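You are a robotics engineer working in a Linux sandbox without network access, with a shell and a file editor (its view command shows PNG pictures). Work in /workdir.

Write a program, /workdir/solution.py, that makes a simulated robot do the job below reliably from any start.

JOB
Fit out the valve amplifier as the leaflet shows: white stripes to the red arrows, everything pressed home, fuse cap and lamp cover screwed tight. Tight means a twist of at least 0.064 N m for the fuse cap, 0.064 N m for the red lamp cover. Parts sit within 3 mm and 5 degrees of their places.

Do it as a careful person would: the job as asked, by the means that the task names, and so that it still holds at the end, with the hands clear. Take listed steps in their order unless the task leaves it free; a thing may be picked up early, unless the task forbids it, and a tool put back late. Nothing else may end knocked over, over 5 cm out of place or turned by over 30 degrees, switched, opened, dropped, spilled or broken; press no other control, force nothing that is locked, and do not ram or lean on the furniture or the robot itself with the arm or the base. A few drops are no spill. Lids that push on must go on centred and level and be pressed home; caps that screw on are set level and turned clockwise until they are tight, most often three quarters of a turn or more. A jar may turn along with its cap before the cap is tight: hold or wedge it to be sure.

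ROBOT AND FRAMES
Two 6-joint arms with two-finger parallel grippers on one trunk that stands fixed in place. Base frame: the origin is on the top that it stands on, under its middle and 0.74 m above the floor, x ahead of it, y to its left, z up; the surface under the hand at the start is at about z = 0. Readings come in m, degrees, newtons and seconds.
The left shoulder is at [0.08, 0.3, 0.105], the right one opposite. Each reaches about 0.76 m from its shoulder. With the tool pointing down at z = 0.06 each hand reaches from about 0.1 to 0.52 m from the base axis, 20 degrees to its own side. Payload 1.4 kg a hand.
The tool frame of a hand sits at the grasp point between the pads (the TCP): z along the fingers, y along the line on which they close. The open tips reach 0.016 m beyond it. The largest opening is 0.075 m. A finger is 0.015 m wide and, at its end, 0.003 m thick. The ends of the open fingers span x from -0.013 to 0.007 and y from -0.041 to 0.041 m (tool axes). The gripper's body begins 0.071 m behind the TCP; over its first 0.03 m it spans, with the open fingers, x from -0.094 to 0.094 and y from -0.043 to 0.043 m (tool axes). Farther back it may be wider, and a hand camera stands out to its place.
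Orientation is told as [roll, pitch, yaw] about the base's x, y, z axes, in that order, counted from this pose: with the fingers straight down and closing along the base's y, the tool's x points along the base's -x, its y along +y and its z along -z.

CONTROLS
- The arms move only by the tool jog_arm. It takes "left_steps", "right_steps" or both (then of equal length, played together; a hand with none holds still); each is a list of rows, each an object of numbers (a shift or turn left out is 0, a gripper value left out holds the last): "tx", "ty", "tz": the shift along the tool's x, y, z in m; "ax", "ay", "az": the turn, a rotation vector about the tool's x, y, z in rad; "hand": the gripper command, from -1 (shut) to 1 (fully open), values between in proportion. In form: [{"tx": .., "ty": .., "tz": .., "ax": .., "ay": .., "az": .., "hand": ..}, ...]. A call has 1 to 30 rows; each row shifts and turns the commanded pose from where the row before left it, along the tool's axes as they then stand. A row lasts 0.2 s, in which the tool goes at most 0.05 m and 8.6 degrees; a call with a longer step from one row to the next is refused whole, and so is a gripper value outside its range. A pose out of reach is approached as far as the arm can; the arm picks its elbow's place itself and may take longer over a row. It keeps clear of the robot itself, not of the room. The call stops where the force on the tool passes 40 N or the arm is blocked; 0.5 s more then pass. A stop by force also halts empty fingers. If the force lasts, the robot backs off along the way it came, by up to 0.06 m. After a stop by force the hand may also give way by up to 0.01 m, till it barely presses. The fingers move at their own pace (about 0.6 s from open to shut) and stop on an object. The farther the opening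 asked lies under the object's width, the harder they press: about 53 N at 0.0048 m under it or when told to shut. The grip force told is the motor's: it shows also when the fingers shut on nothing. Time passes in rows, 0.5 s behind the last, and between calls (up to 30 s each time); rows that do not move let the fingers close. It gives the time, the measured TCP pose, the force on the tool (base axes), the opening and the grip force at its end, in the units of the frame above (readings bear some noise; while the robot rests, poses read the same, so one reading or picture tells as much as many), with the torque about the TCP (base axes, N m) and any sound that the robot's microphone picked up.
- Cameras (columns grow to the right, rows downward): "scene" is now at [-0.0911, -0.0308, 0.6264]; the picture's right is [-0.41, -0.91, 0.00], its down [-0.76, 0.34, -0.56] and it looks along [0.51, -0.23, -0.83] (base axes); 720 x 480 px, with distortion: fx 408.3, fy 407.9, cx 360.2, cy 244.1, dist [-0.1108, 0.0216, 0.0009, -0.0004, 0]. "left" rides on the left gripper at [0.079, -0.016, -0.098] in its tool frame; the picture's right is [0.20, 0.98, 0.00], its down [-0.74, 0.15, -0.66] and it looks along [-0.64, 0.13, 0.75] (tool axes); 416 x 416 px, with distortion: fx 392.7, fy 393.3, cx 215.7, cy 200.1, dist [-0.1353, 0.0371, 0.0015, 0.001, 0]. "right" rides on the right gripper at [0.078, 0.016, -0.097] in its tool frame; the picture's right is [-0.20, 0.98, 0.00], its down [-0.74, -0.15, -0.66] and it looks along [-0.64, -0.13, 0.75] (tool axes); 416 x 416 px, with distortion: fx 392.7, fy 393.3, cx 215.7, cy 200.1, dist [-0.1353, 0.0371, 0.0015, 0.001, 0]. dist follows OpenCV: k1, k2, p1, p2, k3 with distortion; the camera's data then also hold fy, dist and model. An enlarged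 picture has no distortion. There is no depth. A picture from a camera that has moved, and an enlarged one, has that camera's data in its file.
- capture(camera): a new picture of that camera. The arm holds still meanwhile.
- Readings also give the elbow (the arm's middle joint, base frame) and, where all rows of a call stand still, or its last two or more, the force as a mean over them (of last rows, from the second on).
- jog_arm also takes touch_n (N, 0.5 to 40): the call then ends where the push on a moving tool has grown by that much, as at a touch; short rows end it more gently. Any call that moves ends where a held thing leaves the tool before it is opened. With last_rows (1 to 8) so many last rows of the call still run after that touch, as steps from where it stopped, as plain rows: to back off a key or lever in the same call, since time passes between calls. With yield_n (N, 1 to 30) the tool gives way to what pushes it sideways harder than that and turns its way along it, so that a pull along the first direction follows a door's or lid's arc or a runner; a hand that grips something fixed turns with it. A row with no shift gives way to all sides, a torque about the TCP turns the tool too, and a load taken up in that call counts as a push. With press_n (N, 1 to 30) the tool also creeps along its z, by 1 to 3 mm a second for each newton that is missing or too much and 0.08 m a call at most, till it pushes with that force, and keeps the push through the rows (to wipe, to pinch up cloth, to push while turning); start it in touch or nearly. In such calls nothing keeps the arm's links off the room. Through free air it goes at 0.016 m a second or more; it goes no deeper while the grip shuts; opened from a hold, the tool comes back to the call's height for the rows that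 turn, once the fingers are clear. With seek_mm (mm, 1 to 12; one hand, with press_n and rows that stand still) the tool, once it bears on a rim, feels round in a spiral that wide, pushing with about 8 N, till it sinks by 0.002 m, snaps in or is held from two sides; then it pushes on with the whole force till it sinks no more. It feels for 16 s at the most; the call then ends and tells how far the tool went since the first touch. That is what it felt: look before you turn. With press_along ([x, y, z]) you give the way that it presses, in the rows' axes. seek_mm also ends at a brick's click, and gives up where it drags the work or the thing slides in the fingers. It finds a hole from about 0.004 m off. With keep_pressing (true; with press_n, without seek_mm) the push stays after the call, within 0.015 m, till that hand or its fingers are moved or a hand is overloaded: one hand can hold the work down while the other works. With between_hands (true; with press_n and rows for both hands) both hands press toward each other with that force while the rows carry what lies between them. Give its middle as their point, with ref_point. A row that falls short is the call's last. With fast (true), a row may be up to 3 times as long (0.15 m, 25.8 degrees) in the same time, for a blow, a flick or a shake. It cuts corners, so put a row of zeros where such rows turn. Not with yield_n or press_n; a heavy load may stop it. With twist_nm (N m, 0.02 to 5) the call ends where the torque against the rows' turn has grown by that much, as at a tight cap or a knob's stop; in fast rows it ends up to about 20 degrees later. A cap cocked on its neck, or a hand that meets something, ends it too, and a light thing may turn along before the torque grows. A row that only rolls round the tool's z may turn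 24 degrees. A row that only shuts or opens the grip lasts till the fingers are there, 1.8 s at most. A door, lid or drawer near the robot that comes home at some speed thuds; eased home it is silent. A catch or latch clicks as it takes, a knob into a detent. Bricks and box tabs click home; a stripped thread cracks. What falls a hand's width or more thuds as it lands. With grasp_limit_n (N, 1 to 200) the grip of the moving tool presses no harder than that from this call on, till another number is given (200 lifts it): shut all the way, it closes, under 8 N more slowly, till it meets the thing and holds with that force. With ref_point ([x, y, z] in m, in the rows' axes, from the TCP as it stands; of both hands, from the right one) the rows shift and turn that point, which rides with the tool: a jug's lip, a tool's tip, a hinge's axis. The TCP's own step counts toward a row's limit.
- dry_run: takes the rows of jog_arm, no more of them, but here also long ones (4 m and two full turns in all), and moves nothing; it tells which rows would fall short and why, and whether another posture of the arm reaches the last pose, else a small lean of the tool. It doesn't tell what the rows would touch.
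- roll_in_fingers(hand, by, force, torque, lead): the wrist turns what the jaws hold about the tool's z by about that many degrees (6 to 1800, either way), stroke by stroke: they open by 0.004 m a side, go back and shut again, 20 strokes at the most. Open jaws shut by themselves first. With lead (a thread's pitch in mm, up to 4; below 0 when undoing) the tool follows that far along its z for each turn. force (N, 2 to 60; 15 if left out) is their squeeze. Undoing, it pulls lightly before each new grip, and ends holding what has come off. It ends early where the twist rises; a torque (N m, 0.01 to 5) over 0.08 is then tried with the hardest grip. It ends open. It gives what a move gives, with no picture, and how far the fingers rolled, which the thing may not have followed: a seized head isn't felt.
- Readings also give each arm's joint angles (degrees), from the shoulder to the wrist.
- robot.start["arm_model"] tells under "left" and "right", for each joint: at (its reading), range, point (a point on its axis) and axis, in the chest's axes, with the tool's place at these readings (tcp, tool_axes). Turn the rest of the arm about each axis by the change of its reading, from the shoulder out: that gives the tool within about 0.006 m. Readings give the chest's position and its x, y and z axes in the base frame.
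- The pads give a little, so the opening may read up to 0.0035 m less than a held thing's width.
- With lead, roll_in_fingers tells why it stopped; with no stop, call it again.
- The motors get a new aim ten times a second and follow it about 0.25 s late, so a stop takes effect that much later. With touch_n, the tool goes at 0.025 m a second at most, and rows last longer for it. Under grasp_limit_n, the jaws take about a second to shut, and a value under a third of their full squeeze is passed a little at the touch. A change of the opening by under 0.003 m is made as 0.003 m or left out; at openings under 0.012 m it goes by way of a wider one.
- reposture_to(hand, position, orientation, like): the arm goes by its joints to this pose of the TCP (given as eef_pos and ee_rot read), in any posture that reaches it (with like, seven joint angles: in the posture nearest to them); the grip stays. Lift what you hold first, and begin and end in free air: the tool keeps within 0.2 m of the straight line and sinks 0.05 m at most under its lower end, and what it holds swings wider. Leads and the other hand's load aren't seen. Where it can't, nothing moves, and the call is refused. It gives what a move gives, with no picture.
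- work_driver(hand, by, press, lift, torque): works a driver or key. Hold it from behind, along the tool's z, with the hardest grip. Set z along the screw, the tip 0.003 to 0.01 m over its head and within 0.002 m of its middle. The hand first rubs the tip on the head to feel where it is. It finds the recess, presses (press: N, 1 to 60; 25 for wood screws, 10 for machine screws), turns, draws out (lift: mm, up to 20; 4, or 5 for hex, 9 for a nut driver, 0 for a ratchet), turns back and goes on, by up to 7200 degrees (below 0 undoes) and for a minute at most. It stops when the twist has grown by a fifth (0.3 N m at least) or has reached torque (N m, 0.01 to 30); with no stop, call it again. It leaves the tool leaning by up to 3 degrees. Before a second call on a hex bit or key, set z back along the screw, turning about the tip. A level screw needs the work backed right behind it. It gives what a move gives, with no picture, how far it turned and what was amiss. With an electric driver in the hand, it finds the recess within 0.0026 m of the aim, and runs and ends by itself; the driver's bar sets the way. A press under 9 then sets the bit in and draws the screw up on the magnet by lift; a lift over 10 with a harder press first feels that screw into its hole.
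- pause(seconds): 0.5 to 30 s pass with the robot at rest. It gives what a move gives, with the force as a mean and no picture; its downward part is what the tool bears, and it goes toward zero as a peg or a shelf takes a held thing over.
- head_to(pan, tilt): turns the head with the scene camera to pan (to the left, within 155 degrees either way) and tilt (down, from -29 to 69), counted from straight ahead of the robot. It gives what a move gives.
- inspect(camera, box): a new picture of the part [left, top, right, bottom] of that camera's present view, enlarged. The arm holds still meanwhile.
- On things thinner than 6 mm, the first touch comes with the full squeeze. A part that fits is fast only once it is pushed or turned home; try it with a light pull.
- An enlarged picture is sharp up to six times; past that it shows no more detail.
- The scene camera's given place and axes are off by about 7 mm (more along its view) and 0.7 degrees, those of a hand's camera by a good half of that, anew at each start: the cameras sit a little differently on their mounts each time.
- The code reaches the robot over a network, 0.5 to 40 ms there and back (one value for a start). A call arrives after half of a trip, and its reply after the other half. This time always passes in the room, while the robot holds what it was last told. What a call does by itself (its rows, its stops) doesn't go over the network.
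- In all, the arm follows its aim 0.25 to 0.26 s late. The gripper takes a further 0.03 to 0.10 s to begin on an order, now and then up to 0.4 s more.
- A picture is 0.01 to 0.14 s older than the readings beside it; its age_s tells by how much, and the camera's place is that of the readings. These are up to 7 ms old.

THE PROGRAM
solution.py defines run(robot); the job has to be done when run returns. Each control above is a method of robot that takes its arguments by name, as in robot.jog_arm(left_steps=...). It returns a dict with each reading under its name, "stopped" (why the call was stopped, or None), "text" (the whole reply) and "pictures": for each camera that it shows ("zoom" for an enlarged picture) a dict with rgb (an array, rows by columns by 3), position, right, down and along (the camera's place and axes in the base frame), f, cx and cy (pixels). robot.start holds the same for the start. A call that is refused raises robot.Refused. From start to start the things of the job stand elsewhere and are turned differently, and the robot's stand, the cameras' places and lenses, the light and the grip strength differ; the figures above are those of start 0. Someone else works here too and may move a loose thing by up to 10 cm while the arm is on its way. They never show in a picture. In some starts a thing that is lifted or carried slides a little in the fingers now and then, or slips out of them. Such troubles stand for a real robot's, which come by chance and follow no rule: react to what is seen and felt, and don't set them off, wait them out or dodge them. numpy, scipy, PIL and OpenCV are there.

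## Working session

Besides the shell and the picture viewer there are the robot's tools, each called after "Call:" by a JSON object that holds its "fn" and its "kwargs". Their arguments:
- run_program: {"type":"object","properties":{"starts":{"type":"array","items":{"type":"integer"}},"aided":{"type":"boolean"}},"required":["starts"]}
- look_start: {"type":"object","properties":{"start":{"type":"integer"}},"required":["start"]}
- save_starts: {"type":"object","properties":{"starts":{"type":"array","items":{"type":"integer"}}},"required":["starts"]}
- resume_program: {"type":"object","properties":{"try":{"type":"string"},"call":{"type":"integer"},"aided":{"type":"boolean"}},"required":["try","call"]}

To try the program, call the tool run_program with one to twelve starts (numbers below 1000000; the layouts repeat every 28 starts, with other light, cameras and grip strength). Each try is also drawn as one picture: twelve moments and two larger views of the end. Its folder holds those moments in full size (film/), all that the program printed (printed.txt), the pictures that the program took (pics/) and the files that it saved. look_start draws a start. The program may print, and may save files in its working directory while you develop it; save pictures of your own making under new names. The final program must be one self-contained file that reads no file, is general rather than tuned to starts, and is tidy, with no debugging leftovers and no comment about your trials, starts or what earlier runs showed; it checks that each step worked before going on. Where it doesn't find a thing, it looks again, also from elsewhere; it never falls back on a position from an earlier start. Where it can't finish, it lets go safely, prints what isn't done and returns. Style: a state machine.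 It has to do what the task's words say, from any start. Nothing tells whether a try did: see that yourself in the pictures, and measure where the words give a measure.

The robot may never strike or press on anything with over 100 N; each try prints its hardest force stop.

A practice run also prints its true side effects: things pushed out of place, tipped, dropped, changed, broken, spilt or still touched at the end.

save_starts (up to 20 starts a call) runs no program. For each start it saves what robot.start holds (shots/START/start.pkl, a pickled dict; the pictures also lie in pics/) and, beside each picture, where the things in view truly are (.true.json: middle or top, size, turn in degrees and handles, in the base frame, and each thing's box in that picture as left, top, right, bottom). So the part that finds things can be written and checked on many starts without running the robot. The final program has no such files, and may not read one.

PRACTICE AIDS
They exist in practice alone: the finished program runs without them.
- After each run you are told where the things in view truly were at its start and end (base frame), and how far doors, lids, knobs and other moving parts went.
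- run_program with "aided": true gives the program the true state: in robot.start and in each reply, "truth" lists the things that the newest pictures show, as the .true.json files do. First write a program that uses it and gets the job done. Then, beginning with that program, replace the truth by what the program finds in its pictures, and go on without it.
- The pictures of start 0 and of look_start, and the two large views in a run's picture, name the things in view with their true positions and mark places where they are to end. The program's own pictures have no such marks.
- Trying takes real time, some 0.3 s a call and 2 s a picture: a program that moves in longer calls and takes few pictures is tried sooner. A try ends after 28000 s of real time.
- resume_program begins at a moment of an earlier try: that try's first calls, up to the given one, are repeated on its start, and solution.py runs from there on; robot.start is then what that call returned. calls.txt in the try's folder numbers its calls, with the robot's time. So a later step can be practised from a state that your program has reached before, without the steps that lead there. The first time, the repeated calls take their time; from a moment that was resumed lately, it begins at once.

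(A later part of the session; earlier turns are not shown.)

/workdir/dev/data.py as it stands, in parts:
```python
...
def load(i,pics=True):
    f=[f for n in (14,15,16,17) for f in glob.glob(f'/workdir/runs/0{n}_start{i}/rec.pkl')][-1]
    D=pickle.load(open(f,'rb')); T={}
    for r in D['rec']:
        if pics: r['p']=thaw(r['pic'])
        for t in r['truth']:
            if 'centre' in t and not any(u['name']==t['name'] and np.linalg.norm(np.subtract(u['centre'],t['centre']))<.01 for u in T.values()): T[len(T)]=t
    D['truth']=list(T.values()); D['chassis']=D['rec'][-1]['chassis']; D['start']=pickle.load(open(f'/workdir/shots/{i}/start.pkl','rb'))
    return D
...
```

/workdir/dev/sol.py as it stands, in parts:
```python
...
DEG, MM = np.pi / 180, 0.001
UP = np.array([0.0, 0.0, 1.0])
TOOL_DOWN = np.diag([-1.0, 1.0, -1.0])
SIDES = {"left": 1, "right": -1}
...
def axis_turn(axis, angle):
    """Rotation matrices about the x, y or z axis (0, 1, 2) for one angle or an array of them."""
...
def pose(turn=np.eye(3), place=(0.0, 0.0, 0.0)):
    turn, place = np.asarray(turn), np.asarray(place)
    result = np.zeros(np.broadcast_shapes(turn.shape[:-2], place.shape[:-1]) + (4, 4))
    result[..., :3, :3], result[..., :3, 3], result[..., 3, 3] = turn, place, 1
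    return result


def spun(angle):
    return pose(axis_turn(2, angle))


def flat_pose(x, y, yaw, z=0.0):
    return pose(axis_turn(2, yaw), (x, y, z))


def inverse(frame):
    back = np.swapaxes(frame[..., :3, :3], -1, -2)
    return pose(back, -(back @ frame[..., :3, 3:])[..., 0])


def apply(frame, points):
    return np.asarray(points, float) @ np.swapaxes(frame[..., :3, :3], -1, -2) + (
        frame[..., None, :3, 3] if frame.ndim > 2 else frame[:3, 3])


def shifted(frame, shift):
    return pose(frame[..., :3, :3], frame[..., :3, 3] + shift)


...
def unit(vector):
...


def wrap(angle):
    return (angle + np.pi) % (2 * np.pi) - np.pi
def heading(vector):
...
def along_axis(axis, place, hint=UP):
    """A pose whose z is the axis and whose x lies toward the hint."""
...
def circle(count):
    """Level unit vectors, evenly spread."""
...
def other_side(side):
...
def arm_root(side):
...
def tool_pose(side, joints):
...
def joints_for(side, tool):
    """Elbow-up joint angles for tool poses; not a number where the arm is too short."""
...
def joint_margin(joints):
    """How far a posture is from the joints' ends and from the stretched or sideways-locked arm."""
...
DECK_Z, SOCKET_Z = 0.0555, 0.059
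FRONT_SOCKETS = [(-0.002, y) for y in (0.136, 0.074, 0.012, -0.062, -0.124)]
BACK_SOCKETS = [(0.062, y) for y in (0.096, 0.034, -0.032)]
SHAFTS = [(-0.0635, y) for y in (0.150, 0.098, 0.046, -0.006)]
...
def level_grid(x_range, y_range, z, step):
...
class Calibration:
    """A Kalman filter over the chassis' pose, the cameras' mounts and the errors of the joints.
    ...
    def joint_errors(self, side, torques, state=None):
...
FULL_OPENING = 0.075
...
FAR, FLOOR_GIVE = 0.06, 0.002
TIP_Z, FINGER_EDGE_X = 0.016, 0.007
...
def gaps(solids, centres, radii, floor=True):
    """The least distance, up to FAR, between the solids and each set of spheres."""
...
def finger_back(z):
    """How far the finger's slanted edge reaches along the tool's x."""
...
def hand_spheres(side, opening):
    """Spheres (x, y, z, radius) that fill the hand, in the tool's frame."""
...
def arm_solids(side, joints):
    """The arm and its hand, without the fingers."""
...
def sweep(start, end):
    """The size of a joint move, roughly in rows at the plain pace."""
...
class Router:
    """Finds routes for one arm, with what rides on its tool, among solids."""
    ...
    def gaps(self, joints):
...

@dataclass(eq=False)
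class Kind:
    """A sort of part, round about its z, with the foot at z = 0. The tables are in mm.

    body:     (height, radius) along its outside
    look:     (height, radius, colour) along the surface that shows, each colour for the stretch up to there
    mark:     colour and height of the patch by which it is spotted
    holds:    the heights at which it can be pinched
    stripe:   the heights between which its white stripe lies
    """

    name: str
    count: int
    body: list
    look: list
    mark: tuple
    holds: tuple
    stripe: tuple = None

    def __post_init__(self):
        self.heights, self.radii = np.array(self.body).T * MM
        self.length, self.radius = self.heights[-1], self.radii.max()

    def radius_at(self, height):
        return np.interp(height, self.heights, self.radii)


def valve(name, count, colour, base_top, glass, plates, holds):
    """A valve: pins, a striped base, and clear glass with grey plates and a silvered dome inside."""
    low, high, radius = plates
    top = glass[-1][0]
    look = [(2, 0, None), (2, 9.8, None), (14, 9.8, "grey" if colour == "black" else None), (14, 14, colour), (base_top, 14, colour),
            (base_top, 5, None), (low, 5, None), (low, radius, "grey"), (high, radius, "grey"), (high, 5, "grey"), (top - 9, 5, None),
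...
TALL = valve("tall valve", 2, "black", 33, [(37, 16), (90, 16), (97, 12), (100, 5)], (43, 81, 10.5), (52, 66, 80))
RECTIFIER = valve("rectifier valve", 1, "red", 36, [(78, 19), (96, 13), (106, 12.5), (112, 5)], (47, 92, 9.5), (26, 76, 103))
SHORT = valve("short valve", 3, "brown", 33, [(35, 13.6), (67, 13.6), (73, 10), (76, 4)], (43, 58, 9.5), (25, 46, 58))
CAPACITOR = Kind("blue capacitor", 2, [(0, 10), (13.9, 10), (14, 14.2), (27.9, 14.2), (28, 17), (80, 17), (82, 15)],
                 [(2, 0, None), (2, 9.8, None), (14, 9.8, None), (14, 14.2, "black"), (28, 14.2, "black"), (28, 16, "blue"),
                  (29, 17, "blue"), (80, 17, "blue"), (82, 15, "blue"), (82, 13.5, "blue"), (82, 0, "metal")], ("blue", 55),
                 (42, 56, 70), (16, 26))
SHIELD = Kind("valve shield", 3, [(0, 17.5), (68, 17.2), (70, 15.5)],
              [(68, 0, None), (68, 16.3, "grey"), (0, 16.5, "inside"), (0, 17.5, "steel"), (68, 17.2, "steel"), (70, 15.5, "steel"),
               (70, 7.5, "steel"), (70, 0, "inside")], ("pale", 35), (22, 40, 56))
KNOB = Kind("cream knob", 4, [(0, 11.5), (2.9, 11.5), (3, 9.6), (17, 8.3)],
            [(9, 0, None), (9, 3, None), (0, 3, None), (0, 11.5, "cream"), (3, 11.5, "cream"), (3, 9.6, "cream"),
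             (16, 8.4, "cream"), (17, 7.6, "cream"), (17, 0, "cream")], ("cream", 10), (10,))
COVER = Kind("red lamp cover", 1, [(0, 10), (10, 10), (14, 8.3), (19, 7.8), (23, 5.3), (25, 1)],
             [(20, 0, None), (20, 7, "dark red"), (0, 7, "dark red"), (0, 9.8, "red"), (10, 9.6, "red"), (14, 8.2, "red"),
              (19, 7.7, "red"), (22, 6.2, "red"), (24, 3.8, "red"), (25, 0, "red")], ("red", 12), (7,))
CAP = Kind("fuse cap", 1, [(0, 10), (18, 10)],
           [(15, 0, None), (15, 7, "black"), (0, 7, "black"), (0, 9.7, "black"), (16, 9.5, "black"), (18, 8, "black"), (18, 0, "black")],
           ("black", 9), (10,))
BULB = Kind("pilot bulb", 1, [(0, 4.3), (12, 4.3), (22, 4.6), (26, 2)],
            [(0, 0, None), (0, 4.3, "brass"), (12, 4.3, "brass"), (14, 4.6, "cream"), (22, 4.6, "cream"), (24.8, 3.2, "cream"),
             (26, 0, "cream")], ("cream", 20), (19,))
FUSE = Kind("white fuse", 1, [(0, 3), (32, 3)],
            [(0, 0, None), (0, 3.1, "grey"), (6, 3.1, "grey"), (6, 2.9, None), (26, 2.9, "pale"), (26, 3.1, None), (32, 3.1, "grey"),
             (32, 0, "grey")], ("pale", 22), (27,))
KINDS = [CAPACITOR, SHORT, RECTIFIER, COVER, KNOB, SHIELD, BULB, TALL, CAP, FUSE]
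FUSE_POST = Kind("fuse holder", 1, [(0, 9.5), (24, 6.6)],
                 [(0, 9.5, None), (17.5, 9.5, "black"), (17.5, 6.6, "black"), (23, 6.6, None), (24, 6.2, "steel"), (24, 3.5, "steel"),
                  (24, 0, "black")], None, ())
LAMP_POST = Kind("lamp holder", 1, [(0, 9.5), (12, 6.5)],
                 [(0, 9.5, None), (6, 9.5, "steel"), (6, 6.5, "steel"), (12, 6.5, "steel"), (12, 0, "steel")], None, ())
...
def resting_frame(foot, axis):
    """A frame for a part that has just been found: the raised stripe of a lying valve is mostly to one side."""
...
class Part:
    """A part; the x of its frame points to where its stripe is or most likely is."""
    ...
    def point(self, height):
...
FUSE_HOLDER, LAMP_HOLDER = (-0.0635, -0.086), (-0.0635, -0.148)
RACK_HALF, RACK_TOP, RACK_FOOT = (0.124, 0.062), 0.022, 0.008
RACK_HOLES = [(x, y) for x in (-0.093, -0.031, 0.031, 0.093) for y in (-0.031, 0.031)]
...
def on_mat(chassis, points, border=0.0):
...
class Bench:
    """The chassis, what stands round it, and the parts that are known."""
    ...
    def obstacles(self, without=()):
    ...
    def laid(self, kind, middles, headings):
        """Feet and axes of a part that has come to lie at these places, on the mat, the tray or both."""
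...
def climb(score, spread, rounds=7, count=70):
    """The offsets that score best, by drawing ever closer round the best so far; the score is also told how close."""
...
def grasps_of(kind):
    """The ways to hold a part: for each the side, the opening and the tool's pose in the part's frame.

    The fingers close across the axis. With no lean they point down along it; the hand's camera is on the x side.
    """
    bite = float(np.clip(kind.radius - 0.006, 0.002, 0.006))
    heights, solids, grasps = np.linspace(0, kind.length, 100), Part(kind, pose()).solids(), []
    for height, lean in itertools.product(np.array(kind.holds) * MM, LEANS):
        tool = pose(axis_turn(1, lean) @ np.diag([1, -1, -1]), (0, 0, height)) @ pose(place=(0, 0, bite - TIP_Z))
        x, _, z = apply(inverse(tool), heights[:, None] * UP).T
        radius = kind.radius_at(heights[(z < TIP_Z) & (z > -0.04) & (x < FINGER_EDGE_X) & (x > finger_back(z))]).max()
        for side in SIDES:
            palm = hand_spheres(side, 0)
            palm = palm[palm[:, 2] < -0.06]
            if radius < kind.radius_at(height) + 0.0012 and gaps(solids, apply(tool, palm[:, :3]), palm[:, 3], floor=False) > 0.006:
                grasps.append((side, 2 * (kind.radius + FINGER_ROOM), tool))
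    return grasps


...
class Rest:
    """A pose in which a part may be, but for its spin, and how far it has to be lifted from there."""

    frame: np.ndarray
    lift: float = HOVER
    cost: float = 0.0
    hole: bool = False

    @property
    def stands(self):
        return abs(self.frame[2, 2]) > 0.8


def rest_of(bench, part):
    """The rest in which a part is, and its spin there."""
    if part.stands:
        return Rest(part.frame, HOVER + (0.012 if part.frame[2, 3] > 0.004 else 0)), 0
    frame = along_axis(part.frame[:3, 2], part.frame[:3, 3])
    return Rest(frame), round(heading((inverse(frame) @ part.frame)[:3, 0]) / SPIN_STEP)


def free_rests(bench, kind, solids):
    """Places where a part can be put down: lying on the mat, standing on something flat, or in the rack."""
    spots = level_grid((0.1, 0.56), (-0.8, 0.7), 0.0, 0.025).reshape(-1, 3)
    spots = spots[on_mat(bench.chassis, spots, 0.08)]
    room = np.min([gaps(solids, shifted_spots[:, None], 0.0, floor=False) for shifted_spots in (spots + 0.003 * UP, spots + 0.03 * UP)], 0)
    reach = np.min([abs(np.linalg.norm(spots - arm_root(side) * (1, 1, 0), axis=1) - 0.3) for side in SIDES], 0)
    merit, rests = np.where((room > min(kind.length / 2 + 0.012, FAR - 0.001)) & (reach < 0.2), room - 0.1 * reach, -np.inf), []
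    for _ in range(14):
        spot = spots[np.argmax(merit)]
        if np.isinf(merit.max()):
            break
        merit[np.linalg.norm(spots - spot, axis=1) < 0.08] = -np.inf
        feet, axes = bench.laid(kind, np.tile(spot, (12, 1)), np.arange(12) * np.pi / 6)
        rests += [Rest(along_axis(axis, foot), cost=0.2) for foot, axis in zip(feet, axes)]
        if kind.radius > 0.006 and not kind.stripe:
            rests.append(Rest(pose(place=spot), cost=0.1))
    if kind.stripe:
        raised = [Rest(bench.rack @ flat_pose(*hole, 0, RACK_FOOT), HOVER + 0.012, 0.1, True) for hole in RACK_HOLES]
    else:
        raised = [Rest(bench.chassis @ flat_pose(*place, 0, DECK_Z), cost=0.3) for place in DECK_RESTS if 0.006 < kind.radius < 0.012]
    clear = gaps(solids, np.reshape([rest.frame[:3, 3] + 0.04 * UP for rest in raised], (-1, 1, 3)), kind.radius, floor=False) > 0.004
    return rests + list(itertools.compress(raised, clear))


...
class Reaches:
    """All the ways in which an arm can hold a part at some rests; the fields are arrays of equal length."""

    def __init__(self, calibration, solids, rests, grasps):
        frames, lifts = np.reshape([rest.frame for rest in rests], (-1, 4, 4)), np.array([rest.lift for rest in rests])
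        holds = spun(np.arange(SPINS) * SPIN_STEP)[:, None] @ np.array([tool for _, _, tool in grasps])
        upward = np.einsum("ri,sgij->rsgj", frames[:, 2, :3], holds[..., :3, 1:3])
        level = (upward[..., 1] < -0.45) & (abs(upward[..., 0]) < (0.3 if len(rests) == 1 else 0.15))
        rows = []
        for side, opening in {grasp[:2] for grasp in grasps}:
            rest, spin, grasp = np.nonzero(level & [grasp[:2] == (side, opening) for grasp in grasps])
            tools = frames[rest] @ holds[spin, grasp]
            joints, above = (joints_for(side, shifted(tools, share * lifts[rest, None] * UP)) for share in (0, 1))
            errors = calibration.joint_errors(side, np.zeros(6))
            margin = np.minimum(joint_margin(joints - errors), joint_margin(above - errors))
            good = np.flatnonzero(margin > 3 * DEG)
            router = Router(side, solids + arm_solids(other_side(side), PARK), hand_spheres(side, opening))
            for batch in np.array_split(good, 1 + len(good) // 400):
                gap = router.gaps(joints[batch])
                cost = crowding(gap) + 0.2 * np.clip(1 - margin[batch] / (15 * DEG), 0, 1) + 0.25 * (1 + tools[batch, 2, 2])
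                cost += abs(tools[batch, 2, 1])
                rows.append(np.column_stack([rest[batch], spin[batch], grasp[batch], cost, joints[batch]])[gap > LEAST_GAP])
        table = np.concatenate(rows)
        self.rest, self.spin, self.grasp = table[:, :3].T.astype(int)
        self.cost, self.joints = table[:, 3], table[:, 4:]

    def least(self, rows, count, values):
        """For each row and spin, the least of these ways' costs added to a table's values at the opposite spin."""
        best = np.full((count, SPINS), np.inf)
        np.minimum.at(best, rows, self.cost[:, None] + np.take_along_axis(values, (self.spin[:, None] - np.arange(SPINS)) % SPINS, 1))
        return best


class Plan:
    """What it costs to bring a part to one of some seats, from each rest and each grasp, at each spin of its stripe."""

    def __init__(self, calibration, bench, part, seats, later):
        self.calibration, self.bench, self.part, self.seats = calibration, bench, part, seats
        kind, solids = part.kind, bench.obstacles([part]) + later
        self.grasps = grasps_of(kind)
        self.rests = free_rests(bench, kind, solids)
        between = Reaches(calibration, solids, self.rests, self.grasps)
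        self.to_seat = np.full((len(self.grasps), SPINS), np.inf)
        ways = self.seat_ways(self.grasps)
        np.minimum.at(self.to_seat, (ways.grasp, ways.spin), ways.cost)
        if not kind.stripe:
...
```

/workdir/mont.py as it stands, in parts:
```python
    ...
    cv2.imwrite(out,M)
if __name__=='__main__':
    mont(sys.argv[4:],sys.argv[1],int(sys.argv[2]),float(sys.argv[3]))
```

```bash
cd /workdir; cat > src/70_plan.py <<'E'


# ----------------------------------------------------------------------------
# Planning how a part gets to its seat, by way of rests where it is gripped anew
# ----------------------------------------------------------------------------

PARK = np.array([0, -45, 100, 20, 90, 0]) * DEG
SPINS = 24
SPIN_STEP = 2 * np.pi / SPINS
LEANS = np.array([0] + [sign * lean for lean in (8, 16, 24, 32, 40, 45, 50, 55, 60, 68, 79, 90, 105, 120) for sign in (1, -1)]) * DEG
FINGER_ROOM, LEAST_GAP, LEAST_MARGIN, HOVER = 0.005, 0.003, 3 * DEG, 0.035
HOPELESS = 20.0
DECK_RESTS = [(-0.066, -0.045), (0.03, 0.155), (0.0, -0.168)]


@functools.cache
def grasps_of(kind):
    """The ways to hold a part: for each the side, the opening and the tool's pose in the part's frame.

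    The fingers close across the axis. With no lean they point down along it; the hand's camera is on the x side.
    """
    bite = float(np.clip(kind.radius - 0.006, 0.002, 0.006))
    heights, solids, grasps = np.linspace(0, kind.length, 100), Part(kind, pose()).solids(), []
    for height, lean in itertools.product(np.array(kind.holds) * MM, LEANS):
        tool = pose(axis_turn(1, lean) @ np.diag([1, -1, -1]), (0, 0, height)) @ pose(place=(0, 0, bite - TIP_Z))
        x, _, z = apply(inverse(tool), heights[:, None] * UP).T
        radius = kind.radius_at(heights[(z < TIP_Z) & (z > -0.04) & (x < FINGER_EDGE_X) & (x > finger_back(z))]).max()
        for side in SIDES:
            palm = hand_spheres(side, 0)
            palm = palm[palm[:, 2] < -0.06]
            if radius < kind.radius_at(height) + 0.0012 and gaps(solids, apply(tool, palm[:, :3]), palm[:, 3], floor=False) > 0.006:
                grasps.append((side, 2 * (kind.radius + FINGER_ROOM), tool))
    return grasps


def margins(calibration, side, joints):
    return joint_margin(joints - calibration.joint_errors(side, np.zeros(6)))


def empty_hand(side, opening, solids):
    """A router for the open hand while the other arm is parked."""
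    return Router(side, solids + arm_solids(other_side(side), PARK), hand_spheres(side, opening))


def room_for(calibration, router, tools):
    """The gap round the arm at tool poses; -1 where it does not reach."""
    joints = joints_for(router.side, tools)
    good = margins(calibration, router.side, joints) > LEAST_MARGIN / 2
    room = np.full(good.shape, -1.0)
    room[good] = router.gaps(joints[good])
    return room


def way_off(calibration, router, tool, length):
    """The shift by which the tool best gets clear from a pose, and the least gap on that way."""
    back, inward = -tool[:3, 2], unit((arm_root(router.side) - tool[:3, 3]) * (1, 1, 0))
    ways = length * unit(np.array([back, back + 0.5 * UP, back + 2 * UP, UP, UP + 0.5 * inward, back + UP + inward, back + 0.5 * inward]))
    shares = np.array([0.15, 0.4, 0.7, 1.0])
    room = room_for(calibration, router, shifted(tool, ways[:, None] * shares[:, None]))
    best = np.argmax(np.minimum(room, 0.002 + 0.01 * shares).sum(1) + 3 * np.minimum(room.min(1), 0.003) - 0.0002 * np.arange(len(ways)))
    return ways[best], room[best].min()


def way_from(calibration, bench, part, side, opening, tool):
    """The same for the open hand, so far that it is well clear of the part."""
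    router, hand = empty_hand(side, opening, bench.obstacles([part]) + part.solids()), hand_spheres(side, opening)
    for length in (HOVER, 0.05, 0.065, 0.08):
        way, room = way_off(calibration, router, tool, length)
        if room < -0.5 or gaps(part.solids(), apply(shifted(tool, way), hand[:, :3]), hand[:, 3], floor=False) > 0.009:
            break
    return way, room


@dataclass(eq=False)
class Rest:
    """A pose in which a part may be, but for its spin, and how far it has to be lifted from there."""

    frame: np.ndarray
    lift: float = 0.02
    cost: float = 0.0
    hole: bool = False
    present: bool = False


@dataclass
class Pick:
    """How a part is taken: the open hand comes to the tool pose from that pose shifted by the way."""

    cost: float
    side: str
    opening: float
    tool: np.ndarray
    way: np.ndarray


def rest_of(part):
    """The rest in which a part is, and its spin there."""
    if part.stands:
        return Rest(part.frame, 0.02 + 0.012 * (part.in_rack or part.kind is FUSE)), 0
    frame = along_axis(part.frame[:3, 2], part.frame[:3, 3])
    return Rest(frame), round(heading((inverse(frame) @ part.frame)[:3, 0]) / SPIN_STEP)


def free_rests(bench, part, solids):
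    """Places where a part can be put down: lying on the mat, standing on something flat, or in the rack."""
    kind, spots = part.kind, level_grid((0.1, 0.56), (-0.8, 0.7), 0.0, 0.025).reshape(-1, 3)
    spots = spots[on_mat(bench.chassis, spots, 0.08)]
    room = np.min([gaps(solids, spots[:, None] + height * UP, 0.0, floor=False) for height in (0.003, 0.03)], 0)
    reach = np.min([abs(np.linalg.norm(spots - arm_root(side) * (1, 1, 0), axis=1) - 0.3) for side in SIDES], 0)
    merit, rests = np.where((room > min(kind.length / 2 + 0.012, FAR - 0.001)) & (reach < 0.2), room - 0.1 * reach, -np.inf), []
    for _ in range(14):
        spot = spots[np.argmax(merit)]
        if np.isinf(merit.max()):
            break
        merit[np.linalg.norm(spots - spot, axis=1) < 0.08] = -np.inf
        feet, axes = bench.laid(kind, np.tile(spot, (12, 1)), heading(circle(12)))
        rests += [Rest(along_axis(axis, foot), cost=0.2) for foot, axis in zip(feet, axes)]
        if kind.radius > 0.004 and not kind.stripe:
            rests.append(Rest(pose(place=spot), cost=0.1))
    if kind.stripe:
        raised = [Rest(bench.rack @ flat_pose(*hole, 0, RACK_FOOT), 0.032, 0.3, hole=True) for hole in RACK_HOLES]
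    else:
        raised = [Rest(bench.chassis @ flat_pose(*place, 0, DECK_Z), cost=0.3) for place in DECK_RESTS if 0.006 < kind.radius < 0.012]
    for rest in raised:
        if part.in_rack and np.linalg.norm(rest.frame[:3, 3] - part.frame[:3, 3]) < 0.015:
            rest.present, rest.cost = True, -0.3
    clear = gaps(solids, np.reshape([rest.frame[:3, 3] + 0.04 * UP for rest in raised], (-1, 1, 3)), kind.radius, floor=False) > 0.004
    return rests + list(itertools.compress(raised, clear))


def crowding(gap):
    return 0.8 * np.clip(1.3 - gap / 0.01, 0, 1) ** 2 + 0.15 * np.clip(1 - gap / 0.03, 0, 1)


class Reaches:
    """All the ways in which an arm can hold a part at some rests; the fields are arrays of equal length."""

    def __init__(self, calibration, solids, rests, grasps, slant=0.15):
        frames, lifts = np.reshape([rest.frame for rest in rests], (-1, 4, 4)), np.array([rest.lift for rest in rests])
        holds = spun(np.arange(SPINS) * SPIN_STEP)[:, None] @ np.array([tool for _, _, tool in grasps])
        upward = np.einsum("ri,sgij->rsgj", frames[:, 2, :3], holds[..., :3, 1:3])
        level = (upward[..., 1] < -0.45) & (abs(upward[..., 0]) < slant)
        rows = []
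        for side, opening in sorted({grasp[:2] for grasp in grasps}):
            rest, spin, grasp = np.nonzero(level & [grasp[:2] == (side, opening) for grasp in grasps])
            tools = frames[rest] @ holds[spin, grasp]
            joints, above = (joints_for(side, shifted(tools, share * lifts[rest, None] * UP)) for share in (0, 1))
            margin = np.minimum(margins(calibration, side, joints), margins(calibration, side, above))
            good, router = np.flatnonzero(margin > LEAST_MARGIN), empty_hand(side, opening, solids)
            for batch in np.array_split(good, 1 + len(good) // 400):
                gap = router.gaps(joints[batch])
                cost = crowding(gap) + 0.2 * np.clip(1 - margin[batch] / (15 * DEG), 0, 1) + 0.25 * (1 + tools[batch, 2, 2])
                cost += abs(tools[batch, 2, 1])
                rows.append(np.column_stack([rest[batch], spin[batch], grasp[batch], cost, joints[batch]])[gap > LEAST_GAP])
        table = np.concatenate(rows)
        self.rest, self.spin, self.grasp = table[:, :3].T.astype(int)
        self.cost, self.joints = table[:, 3], table[:, 4:]

    def least(self, rows, count, values):
        """For each row and spin, the least of these ways' costs added to a table's values at the opposite spin."""
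        best = np.full((count, SPINS), np.inf)
        np.minimum.at(best, rows, self.cost[:, None] + np.take_along_axis(values, (self.spin[:, None] - np.arange(SPINS)) % SPINS, 1))
        return best


def detour(posture, joints):
    """The cost of getting from where the arm is; it makes a new plan keep to the last one."""
    return 0.3 * np.tanh(sweep(posture, joints) / 8)


class TightSpot:
    """The search for some hold on a part that is too far away or too close to other things for the plain ones.

    A hold is given by the tool's three angles, the height on the part, how far the fingertips pass
    its axis, where across the pads that lies, and how much the way in is steeper than the tool.
    """

    def __init__(self, calibration, solids, part, side, posture):
        self.calibration, self.part, self.side, self.posture = calibration, part, side, posture
        kind, self.router = part.kind, empty_hand(side, 0.0, solids)
        self.low = np.array([-75 * DEG, -60 * DEG, -np.pi, 0.018 if kind.stripe else 0.003, 0.0015, -0.01, 0.0])
        self.high = np.array([75 * DEG, 60 * DEG, np.pi, kind.length - 0.004, 0.008, 0.004, 1.5])
        heights = np.union1d(kind.heights, np.linspace(0, kind.length, 9))[:, None, None]
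        self.skin = apply(part.frame, (heights * UP + kind.radius_at(heights) * circle(12)).reshape(-1, 3))
        self.shut = hand_spheres(side, 0.0)
        self.parting = hand_spheres(side, 1.0) - self.shut

    def holds(self, values):
        """Tool poses, openings and ways in."""
        pitch, slant, roll, height, bite, across, steeper = np.clip(values, self.low, self.high).T
        turn = axis_turn(2, heading(self.part.middle - arm_root(self.side))) @ axis_turn(1, pitch) @ axis_turn(0, slant)
        pad = np.column_stack([np.maximum(across, finger_back(TIP_Z - bite) + 0.003), 0 * bite, TIP_Z - bite])
        tools = pose(turn @ axis_turn(2, roll) @ TOOL_DOWN, self.part.point(height)) @ pose(place=-pad)
        x, y, z = np.moveaxis(apply(inverse(tools), self.skin), -1, 0)
        between = (z < TIP_Z + 0.006) & (x < FINGER_EDGE_X + 0.006) & (x > finger_back(z) - 0.006)
        half = np.maximum(np.where(between, abs(y), 0).max(1), self.part.kind.radius_at(height))
        return tools, 2 * (half + 0.0035), HOVER * unit(steeper[:, None] * UP - tools[:, :3, 2])

    def rate(self, values):
        """How good holds are, and their least gaps."""
        tools, openings, ways = self.holds(values)
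        skew = np.arcsin(np.minimum(abs(tools[:, :3, 1] @ self.part.frame[:3, 2]), 1))
        path = joints_for(self.side, shifted(tools, np.array([0, 0.5, 1])[:, None, None] * ways))
        good = (margins(self.calibration, self.side, path).min(0) > LEAST_MARGIN) & (openings < FULL_OPENING)
        good &= (skew < 25 * DEG) | (self.part.kind.length < 0.03)
        palm, room = self.shut[self.shut[:, 2] < -0.06], np.full(len(values), -1.0)
        if good.any():
            self.router.on_tool = self.shut + self.parting * openings[good, None, None]
            room[good] = np.min([self.router.gaps(joints[good]) for joints in path]
                                + [gaps(self.part.solids(), apply(tools[good], palm[:, :3]), palm[:, 3], floor=False)], 0)
        merit = np.minimum(room, 0.007) + 0.8 * np.clip(values[:, 4], 0, 0.005) - 0.007 * np.minimum(skew, 100 * DEG - skew)
        return merit - 0.01 * np.nan_to_num(detour(self.posture, path[2])) - 0.002 * abs(tools[:, 2, 1]), room

    def best(self):
        values = np.random.default_rng(0).uniform(self.low, self.high, (6000, len(self.low)))
        merits, found = self.rate(values)[0], []
        spread = (self.high - self.low) * (0.06, 0.06, 0.025, 0.15, 0.2, 0.2, 0.2)
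        while len(found) < 5 and merits.max() > -0.5:
            seed = values[np.argmax(merits)]
            merits[np.linalg.norm(values[:, :3] - seed[:3], axis=1) < 0.5] = -1
            found.append(seed + climb(lambda offsets, _: self.rate(seed + offsets)[0], spread, 8, 64))
        if not found:
            return None
        merits, room = self.rate(np.array(found))
        best = np.argmax(merits)
        tool, opening, way = (entry[best] for entry in self.holds(np.array(found)))
        return Pick(HOPELESS / 2 - 100 * merits[best], self.side, opening, tool, way) if room[best] > 0.0005 else None


class Plan:
    """What it costs to bring a part to one of some seats, from each rest and each grasp, at each spin of its stripe.

    Rests keep clear of the later solids: those of parts still to be seated and of places not yet seen.
    """

    def __init__(self, calibration, bench, part, seats, later):
        self.calibration, self.bench, self.part, self.seats, self.later = calibration, bench, part, seats, later
        kind, solids = part.kind, bench.obstacles([part]) + later
        self.grasps = grasps_of(kind)
        self.rests = free_rests(bench, part, solids)
        between = Reaches(calibration, solids, self.rests, self.grasps)
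        self.to_seat = np.full((len(self.grasps), SPINS), np.inf)
        ways = self.seat_ways(self.grasps)
        np.minimum.at(self.to_seat, (ways.grasp, ways.spin), ways.cost)
        if not kind.stripe:
            self.to_seat[:] = self.to_seat.min(1, keepdims=True)
        self.by_rest = np.full(self.to_seat.shape, np.inf)
        for _ in range(4):
            onward = between.least(between.rest, len(self.rests), np.minimum(self.to_seat, self.by_rest)[between.grasp])
            self.from_rest = np.minimum(onward, HOPELESS) + np.array([1 + rest.cost for rest in self.rests])[:, None]
            self.by_rest = between.least(between.grasp, len(self.grasps), self.from_rest[between.rest])

    def seat_ways(self, grasps):
        kind = self.part.kind
        rests = [Rest(seat.frame(self.bench.chassis), seat.rim - seat.level + seat.view) for seat in self.seats]
        ways = Reaches(self.calibration, self.bench.obstacles([self.part]), rests, grasps)
        lean = np.array([np.arctan2(-tool[0, 2], -tool[2, 2]) for _, _, tool in grasps])[ways.grasp]
        ways.cost += 1.5 * (abs(lean - 12 * DEG) / (45 * DEG)) ** 2
        if kind.stripe:
            turn = abs(wrap(ways.spin * SPIN_STEP))
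            ways.cost += np.where((turn < 50 * DEG) & (lean > -20 * DEG), 0.3 * turn, np.inf)
        if kind in (CAP, COVER):
            ways.cost += 0.4 * np.maximum(10 - np.bincount(ways.grasp)[ways.grasp], 0)
        return ways

    def pick(self, may_seat, postures):
        """How the part is best taken from where it is, or None; the postures are those that the arms have now."""
        rest, spin = rest_of(self.part)
        solids = self.bench.obstacles([self.part])
        ways = Reaches(self.calibration, solids, [rest], self.grasps, 0.3)
        onward = np.minimum(self.to_seat, self.by_rest) if may_seat else self.by_rest
        now = np.array([postures[side] for side, _, _ in self.grasps])[ways.grasp]
        costs = ways.cost + onward[ways.grasp, (ways.spin - spin) % SPINS] + detour(now, ways.joints)
        for index in np.argsort(costs)[:min(25, np.isfinite(costs).sum())]:
            side, opening, _ = self.grasps[ways.grasp[index]]
            tool = tool_pose(side, ways.joints[index])
            way, room = way_from(self.calibration, self.bench, self.part, side, opening, tool)
            if room > 0.002:
                return Pick(costs[index], side, opening, tool, way)
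        picks = [TightSpot(self.calibration, solids, self.part, side, postures[side]).best() for side in SIDES]
        return min(filter(None, picks), key=lambda pick: pick.cost, default=None)

    def puts(self, side, opening, grip, may_seat):
        """The seats and rests for a part that is held so, best first, each with the part's pose there."""
        spin = heading(inverse(grip)[:3, 1]) + np.pi / 2
        whole, choices = round(spin / SPIN_STEP), []
        if may_seat:
            turn = whole * SPIN_STEP if self.part.kind.stripe else spin
            ways = self.seat_ways([(side, opening, spun(-turn) @ inverse(grip))])
            costs = np.where((ways.spin == whole % SPINS) | (not self.part.kind.stripe), ways.cost, np.inf)
            choices += [(cost, self.seats[rest], self.seats[rest].frame(self.bench.chassis) @ spun(at * SPIN_STEP - turn))
                        for cost, rest, at in zip(costs, ways.rest, ways.spin)]
        solids = self.bench.obstacles([self.part])
        ways = Reaches(self.calibration, solids + self.later, self.rests, [(side, opening, spun(-spin) @ inverse(grip))], 0.5)
        costs = ways.cost + self.from_rest[ways.rest, (ways.spin - whole) % SPINS]
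        choices += [(cost, self.rests[rest], self.rests[rest].frame @ spun(at * SPIN_STEP - spin))
                    for cost, rest, at in zip(costs, ways.rest, ways.spin)]
        router = empty_hand(side, opening, solids)
        for cost, place, frame in sorted((choice for choice in choices if np.isfinite(choice[0])), key=lambda choice: choice[0]):
            lift = place.lift if isinstance(place, Rest) else place.rim - place.level + place.view
            column = shifted(frame @ inverse(grip), np.linspace(0, lift, 5)[:, None] * UP)
            if room_for(self.calibration, router, column).min() > 0.001:
                yield place, frame
E
python3 - <<'E'
f='/workdir/src/50_parts.py'
s=open(f).read(); a=s.index('@dataclass(eq=False)\nclass Seat')
s=s[:a]+'''@dataclass(eq=False)
class Seat:
    """A place on the chassis, in the leaflet's step.

    A part's foot meets it at the rim and is home at the level, under that push (N).
    The camera sees both best when the foot is as high as the view over the rim.
    """

    step: int
    kind: Kind
    place: tuple
    level: float
    rim: float
    push: float
    view: float = 0.012
    holder: Kind = None
    done: bool = False
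    setbacks: int = 0

    def frame(self, chassis):
        return chassis @ flat_pose(*self.place, np.pi, self.level)


def leaflet_seats():
    sockets = [(2, TALL, BACK_SOCKETS[0]), (2, TALL, BACK_SOCKETS[1]), (2, RECTIFIER, BACK_SOCKETS[2])]
    sockets += [(3, CAPACITOR, place) for place in FRONT_SOCKETS[3:]] + [(4, SHORT, place) for place in FRONT_SOCKETS[:3]]
    seats = [Seat(step, kind, place, 0.045, SOCKET_Z, 24) for step, kind, place in sockets]
    seats += [Seat(5, SHIELD, place, 0.057, 0.045 + SHORT.length, 20) for place in FRONT_SOCKETS[:3]]
    seats += [Seat(6, FUSE, FUSE_HOLDER, 0.058, 0.0795, 5, 0.018, FUSE_POST), Seat(6, BULB, LAMP_HOLDER, 0.057, 0.0675, 5, 0.022, LAMP_POST),
              Seat(7, CAP, FUSE_HOLDER, 0.078, 0.09, 4, 0.018, FUSE_POST), Seat(7, COVER, LAMP_HOLDER, 0.066, 0.083, 4, 0.018, LAMP_POST)]
    return seats + [Seat(8, KNOB, place, 0.059, 0.0685, 20) for place in SHAFTS]
'''
open(f,'w').write(s)
E
cat src/*.py > dev/sol.py
cat > dev/symb.py <<'E'
from data import *
KIND={k.name:k for k in KINDS}; LAY=pickle.load(open('/workdir/dev/layouts.pkl','rb'))
def bench_of(i):
    d=LAY[i]; B=Bench(d['chassis']); B.rack,B.tray,B.leaflet=d['rack'],d['tray'],d['leaflet']; B.parts=[Part(KIND[n],resting_frame(f[:3,3],f[:3,2]),stripe_seen=True) for n,f in d['parts']]
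    return B,Calibration(pickle.load(open(f'/workdir/shots/{i}/start.pkl','rb')))
def future(B,seats): return [s for seat in seats if not seat.done for s in Part(seat.kind,seat.frame(B.chassis)).solids()]
PO={s:PARK for s in SIDES}
def leg(B,C,p,seat,seats,may):
    pl=Plan(C,B,p,[seat],future(B,seats)); pk=pl.pick(may,PO)
    if not pk or pk.cost>HOPELESS: return ('NOPICK' if not pk else 'NOPLAN(seat %.1f)'%pl.to_seat.min())+str(apply(inverse(B.chassis),p.middle)[:2]*100),None
    grip=inverse(pk.tool)@p.frame; ch=next(pl.puts(pk.side,pk.opening,grip,may),None)
    if not ch: return 'NOPUT',None
    where,p.frame=ch; T=inverse(grip); lean=np.arctan2(-(spun(-heading(T[:3,1])-np.pi/2)@T)[0,2],-T[2,2])/DEG
    return '%s%s%.0f%s '%('!'*int(pk.cost>7),pk.side[0],lean,'S' if isinstance(where,Seat) else 'o' if where.present else 'h' if where.hole else 's' if p.stands else 'l'),where
def exposed(B,C,p,seats):
    step=min(s.step for s in seats if s.kind is p.kind)
    before=[x for s in seats if not s.done and s.step<=step and not(s.kind is p.kind and sum(q.kind is p.kind and not q.done for q in seats)==1) for x in Part(s.kind,s.frame(B.chassis)).solids()]
    if gaps(before,p.middle+[[0,0,.05]],.09,floor=False)>.05: return False
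    return Reaches(C,B.obstacles([p])+before,[rest_of(p)[0]],grasps_of(p.kind),.3).cost.min(initial=9)>1.1
if __name__=='__main__':
  for i in map(int,sys.argv[1:]):
    B,C=bench_of(i); seats=leaflet_seats(); t0=time.time(); o=[]; legs=0
    for p in B.parts:
        if exposed(B,C,p,seats):
            t,w=leg(B,C,p,[s for s in seats if s.kind is p.kind][0],seats,False); legs+=1; o.append('*'+p.kind.name[:4]+':'+t.strip())
    for seat in seats:
        parts=[p for p in B.parts if p.kind is seat.kind and not p.fitted]
        if not parts: o.append('-'); continue
        picks=[Plan(C,B,p,[seat],future(B,seats)).pick(True,PO) for p in parts]
        k=min(range(len(parts)),key=lambda k:picks[k].cost if picks[k] else 99); p=parts[k]; txt=seat.kind.name.split()[0][:4]+seat.kind.name.split()[1][:2]+':'
        for n in range(6):
            t,where=leg(B,C,p,seat,seats,True); txt+=t; legs+=1
            if not isinstance(where,Rest): break
        else: txt+='LOOP'
        p.frame=seat.frame(B.chassis); p.fitted=seat.done=True; o.append(txt.strip())
    print(i,'legs',legs,'%.0fs'%(time.time()-t0),'|'.join(o),flush=True)
E
cd dev; export OMP_NUM_THREADS=1 OPENBLAS_NUM_THREADS=1; (python3 symb.py 0 1 2 3 >/tmp/w/s1.txt 2>&1 & python3 symb.py 4 5 6 7 > /tmp/w/s2.txt 2>&1; wait); cat /tmp/w/s1.txt /tmp/w/s2.txt
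```

```text
0 legs 33 30s *blue:!r-86l|*shor:!r-83l|tallva:r-55h r16S|tallva:r-79l r-45h r16S|rectva:r24S|blueca:r-45h r16S|blueca:r-50h r16S|shorva:r60h r16S|shorva:r60h r16S|shorva:r90l r60h r24S|valvsh:r-45s r16S|valvsh:r-55s r16S|valvsh:r105l r50S|whitfu:r8S|pilobu:r8S|fuseca:r45S|redla:r55S|creakn:r-0S|creakn:r0S|creakn:r0S|creakn:r24S
1 legs 34 32s *blue:r-90l|*valv:r105l|tallva:l-45h r16S|tallva:!r-50l r-45h r16S|rectva:!l-79l r-40h r16S|blueca:r-45h r16S|blueca:l120l r-45h r16S|shorva:r60h r16S|shorva:r60h r16S|shorva:l-45h r24S|valvsh:l50S|valvsh:r-79l r50S|valvsh:!r84l r50S|whitfu:r8S|pilobu:r8S|fuseca:r45S|redla:!r-90l r60S|creakn:r0S|creakn:r-0S|creakn:r-16S|-
2 legs 34 35s tallva:l16S|tallva:l79l l60h l16S|rectva:l60h l16S|blueca:l90l l60h l16S|blueca:!l-53l l60h l24S|shorva:l60h l16S|shorva:l-50h l16S|shorva:l105l l60h l24S|valvsh:r50s l16S|valvsh:r105l l50S|valvsh:r105l l50S|whitfu:r8S|pilobu:r8S|fuseca:r-0S|redla:!r93l r60S|creakn:l0S|creakn:r24S|creakn:r16S|creakn:r-8S
3 legs 35 39s *blue:r90l|tallva:l-45h r16S|tallva:r-79l r-45h r16S|rectva:r45h r16S|blueca:r50h r16S|blueca:l-40h r16S|shorva:r-45h r16S|shorva:!r-92l r60h r16S|shorva:!r130l r60h r24S|valvsh:r-50s r16S|valvsh:r-45s r16S|valvsh:r105l r50S|whitfu:r8S|pilobu:r32S|fuseca:r32S|redla:!r105l r60S|creakn:r0S|creakn:r-0S|creakn:r24S|creakn:r-8S
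4 legs 35 32s *blue:!l-84l|*shor:r-90l|*red :r79l|tallva:l24S|tallva:l90l l60h l24S|rectva:r-60h l40S|blueca:l-45h l32S|blueca:l105l r50h r32S|shorva:l-45h l16S|shorva:l-90l l-55h l16S|shorva:l120l l60h l24S|valvsh:r-45s l16S|valvsh:l-55s l24S|valvsh:r60s r16S|whitfu:r8S|pilobu:r-8S|-|redla:r60S|creakn:r0S|creakn:r0S|creakn:r0S|creakn:r-8S
5 legs 33 26s *valv:r-68l|tallva:r-50h l24S|tallva:r120l l-45h r24S|rectva:l-60h r16S|blueca:r50h r16S|blueca:l-45h r16S|shorva:r-45h l16S|shorva:l-50h l16S|shorva:r-90l l-50h l24S|valvsh:r50S|valvsh:l-45s r16S|valvsh:r105l r50S|whitfu:r8S|pilobu:r8S|fuseca:r-16S|redla:!r105l r60S|creakn:r-0S|creakn:r-0S|creakn:r-8S|creakn:r-24S
6 legs 33 31s *blue:r-79l|*red :!r91l|tallva:r16S|tallva:l-55h r16S|rectva:r24S|blueca:r50h r16S|blueca:r-105l l-50h r8S|shorva:r-55l l-45h r16S|shorva:r-90l r60h r16S|shorva:l-90l l-55h r16S|valvsh:r50S|valvsh:r-50s r16S|valvsh:r120l r50S|whitfu:r8S|pilobu:r8S|fuseca:r8S|redla:r60S|creakn:r0S|creakn:r0S|creakn:r0S|creakn:!r44S
7 legs 34 38s tallva:r16S|tallva:r-45h r16S|rectva:r24S|blueca:r-90l r-45h r16S|blueca:!l79l r-45h r16S|shorva:l-90l r-45h r16S|shorva:r105l r60h r16S|shorva:!r-95l r60h r24S|valvsh:r-50s r16S|valvsh:r-45s r16S|valvsh:r120l r50S|whitfu:r8S|pilobu:r-0S|fuseca:r8S|redla:!r-99l r60S|creakn:r-0S|creakn:r-0S|creakn:r-0S|creakn:r0S
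```

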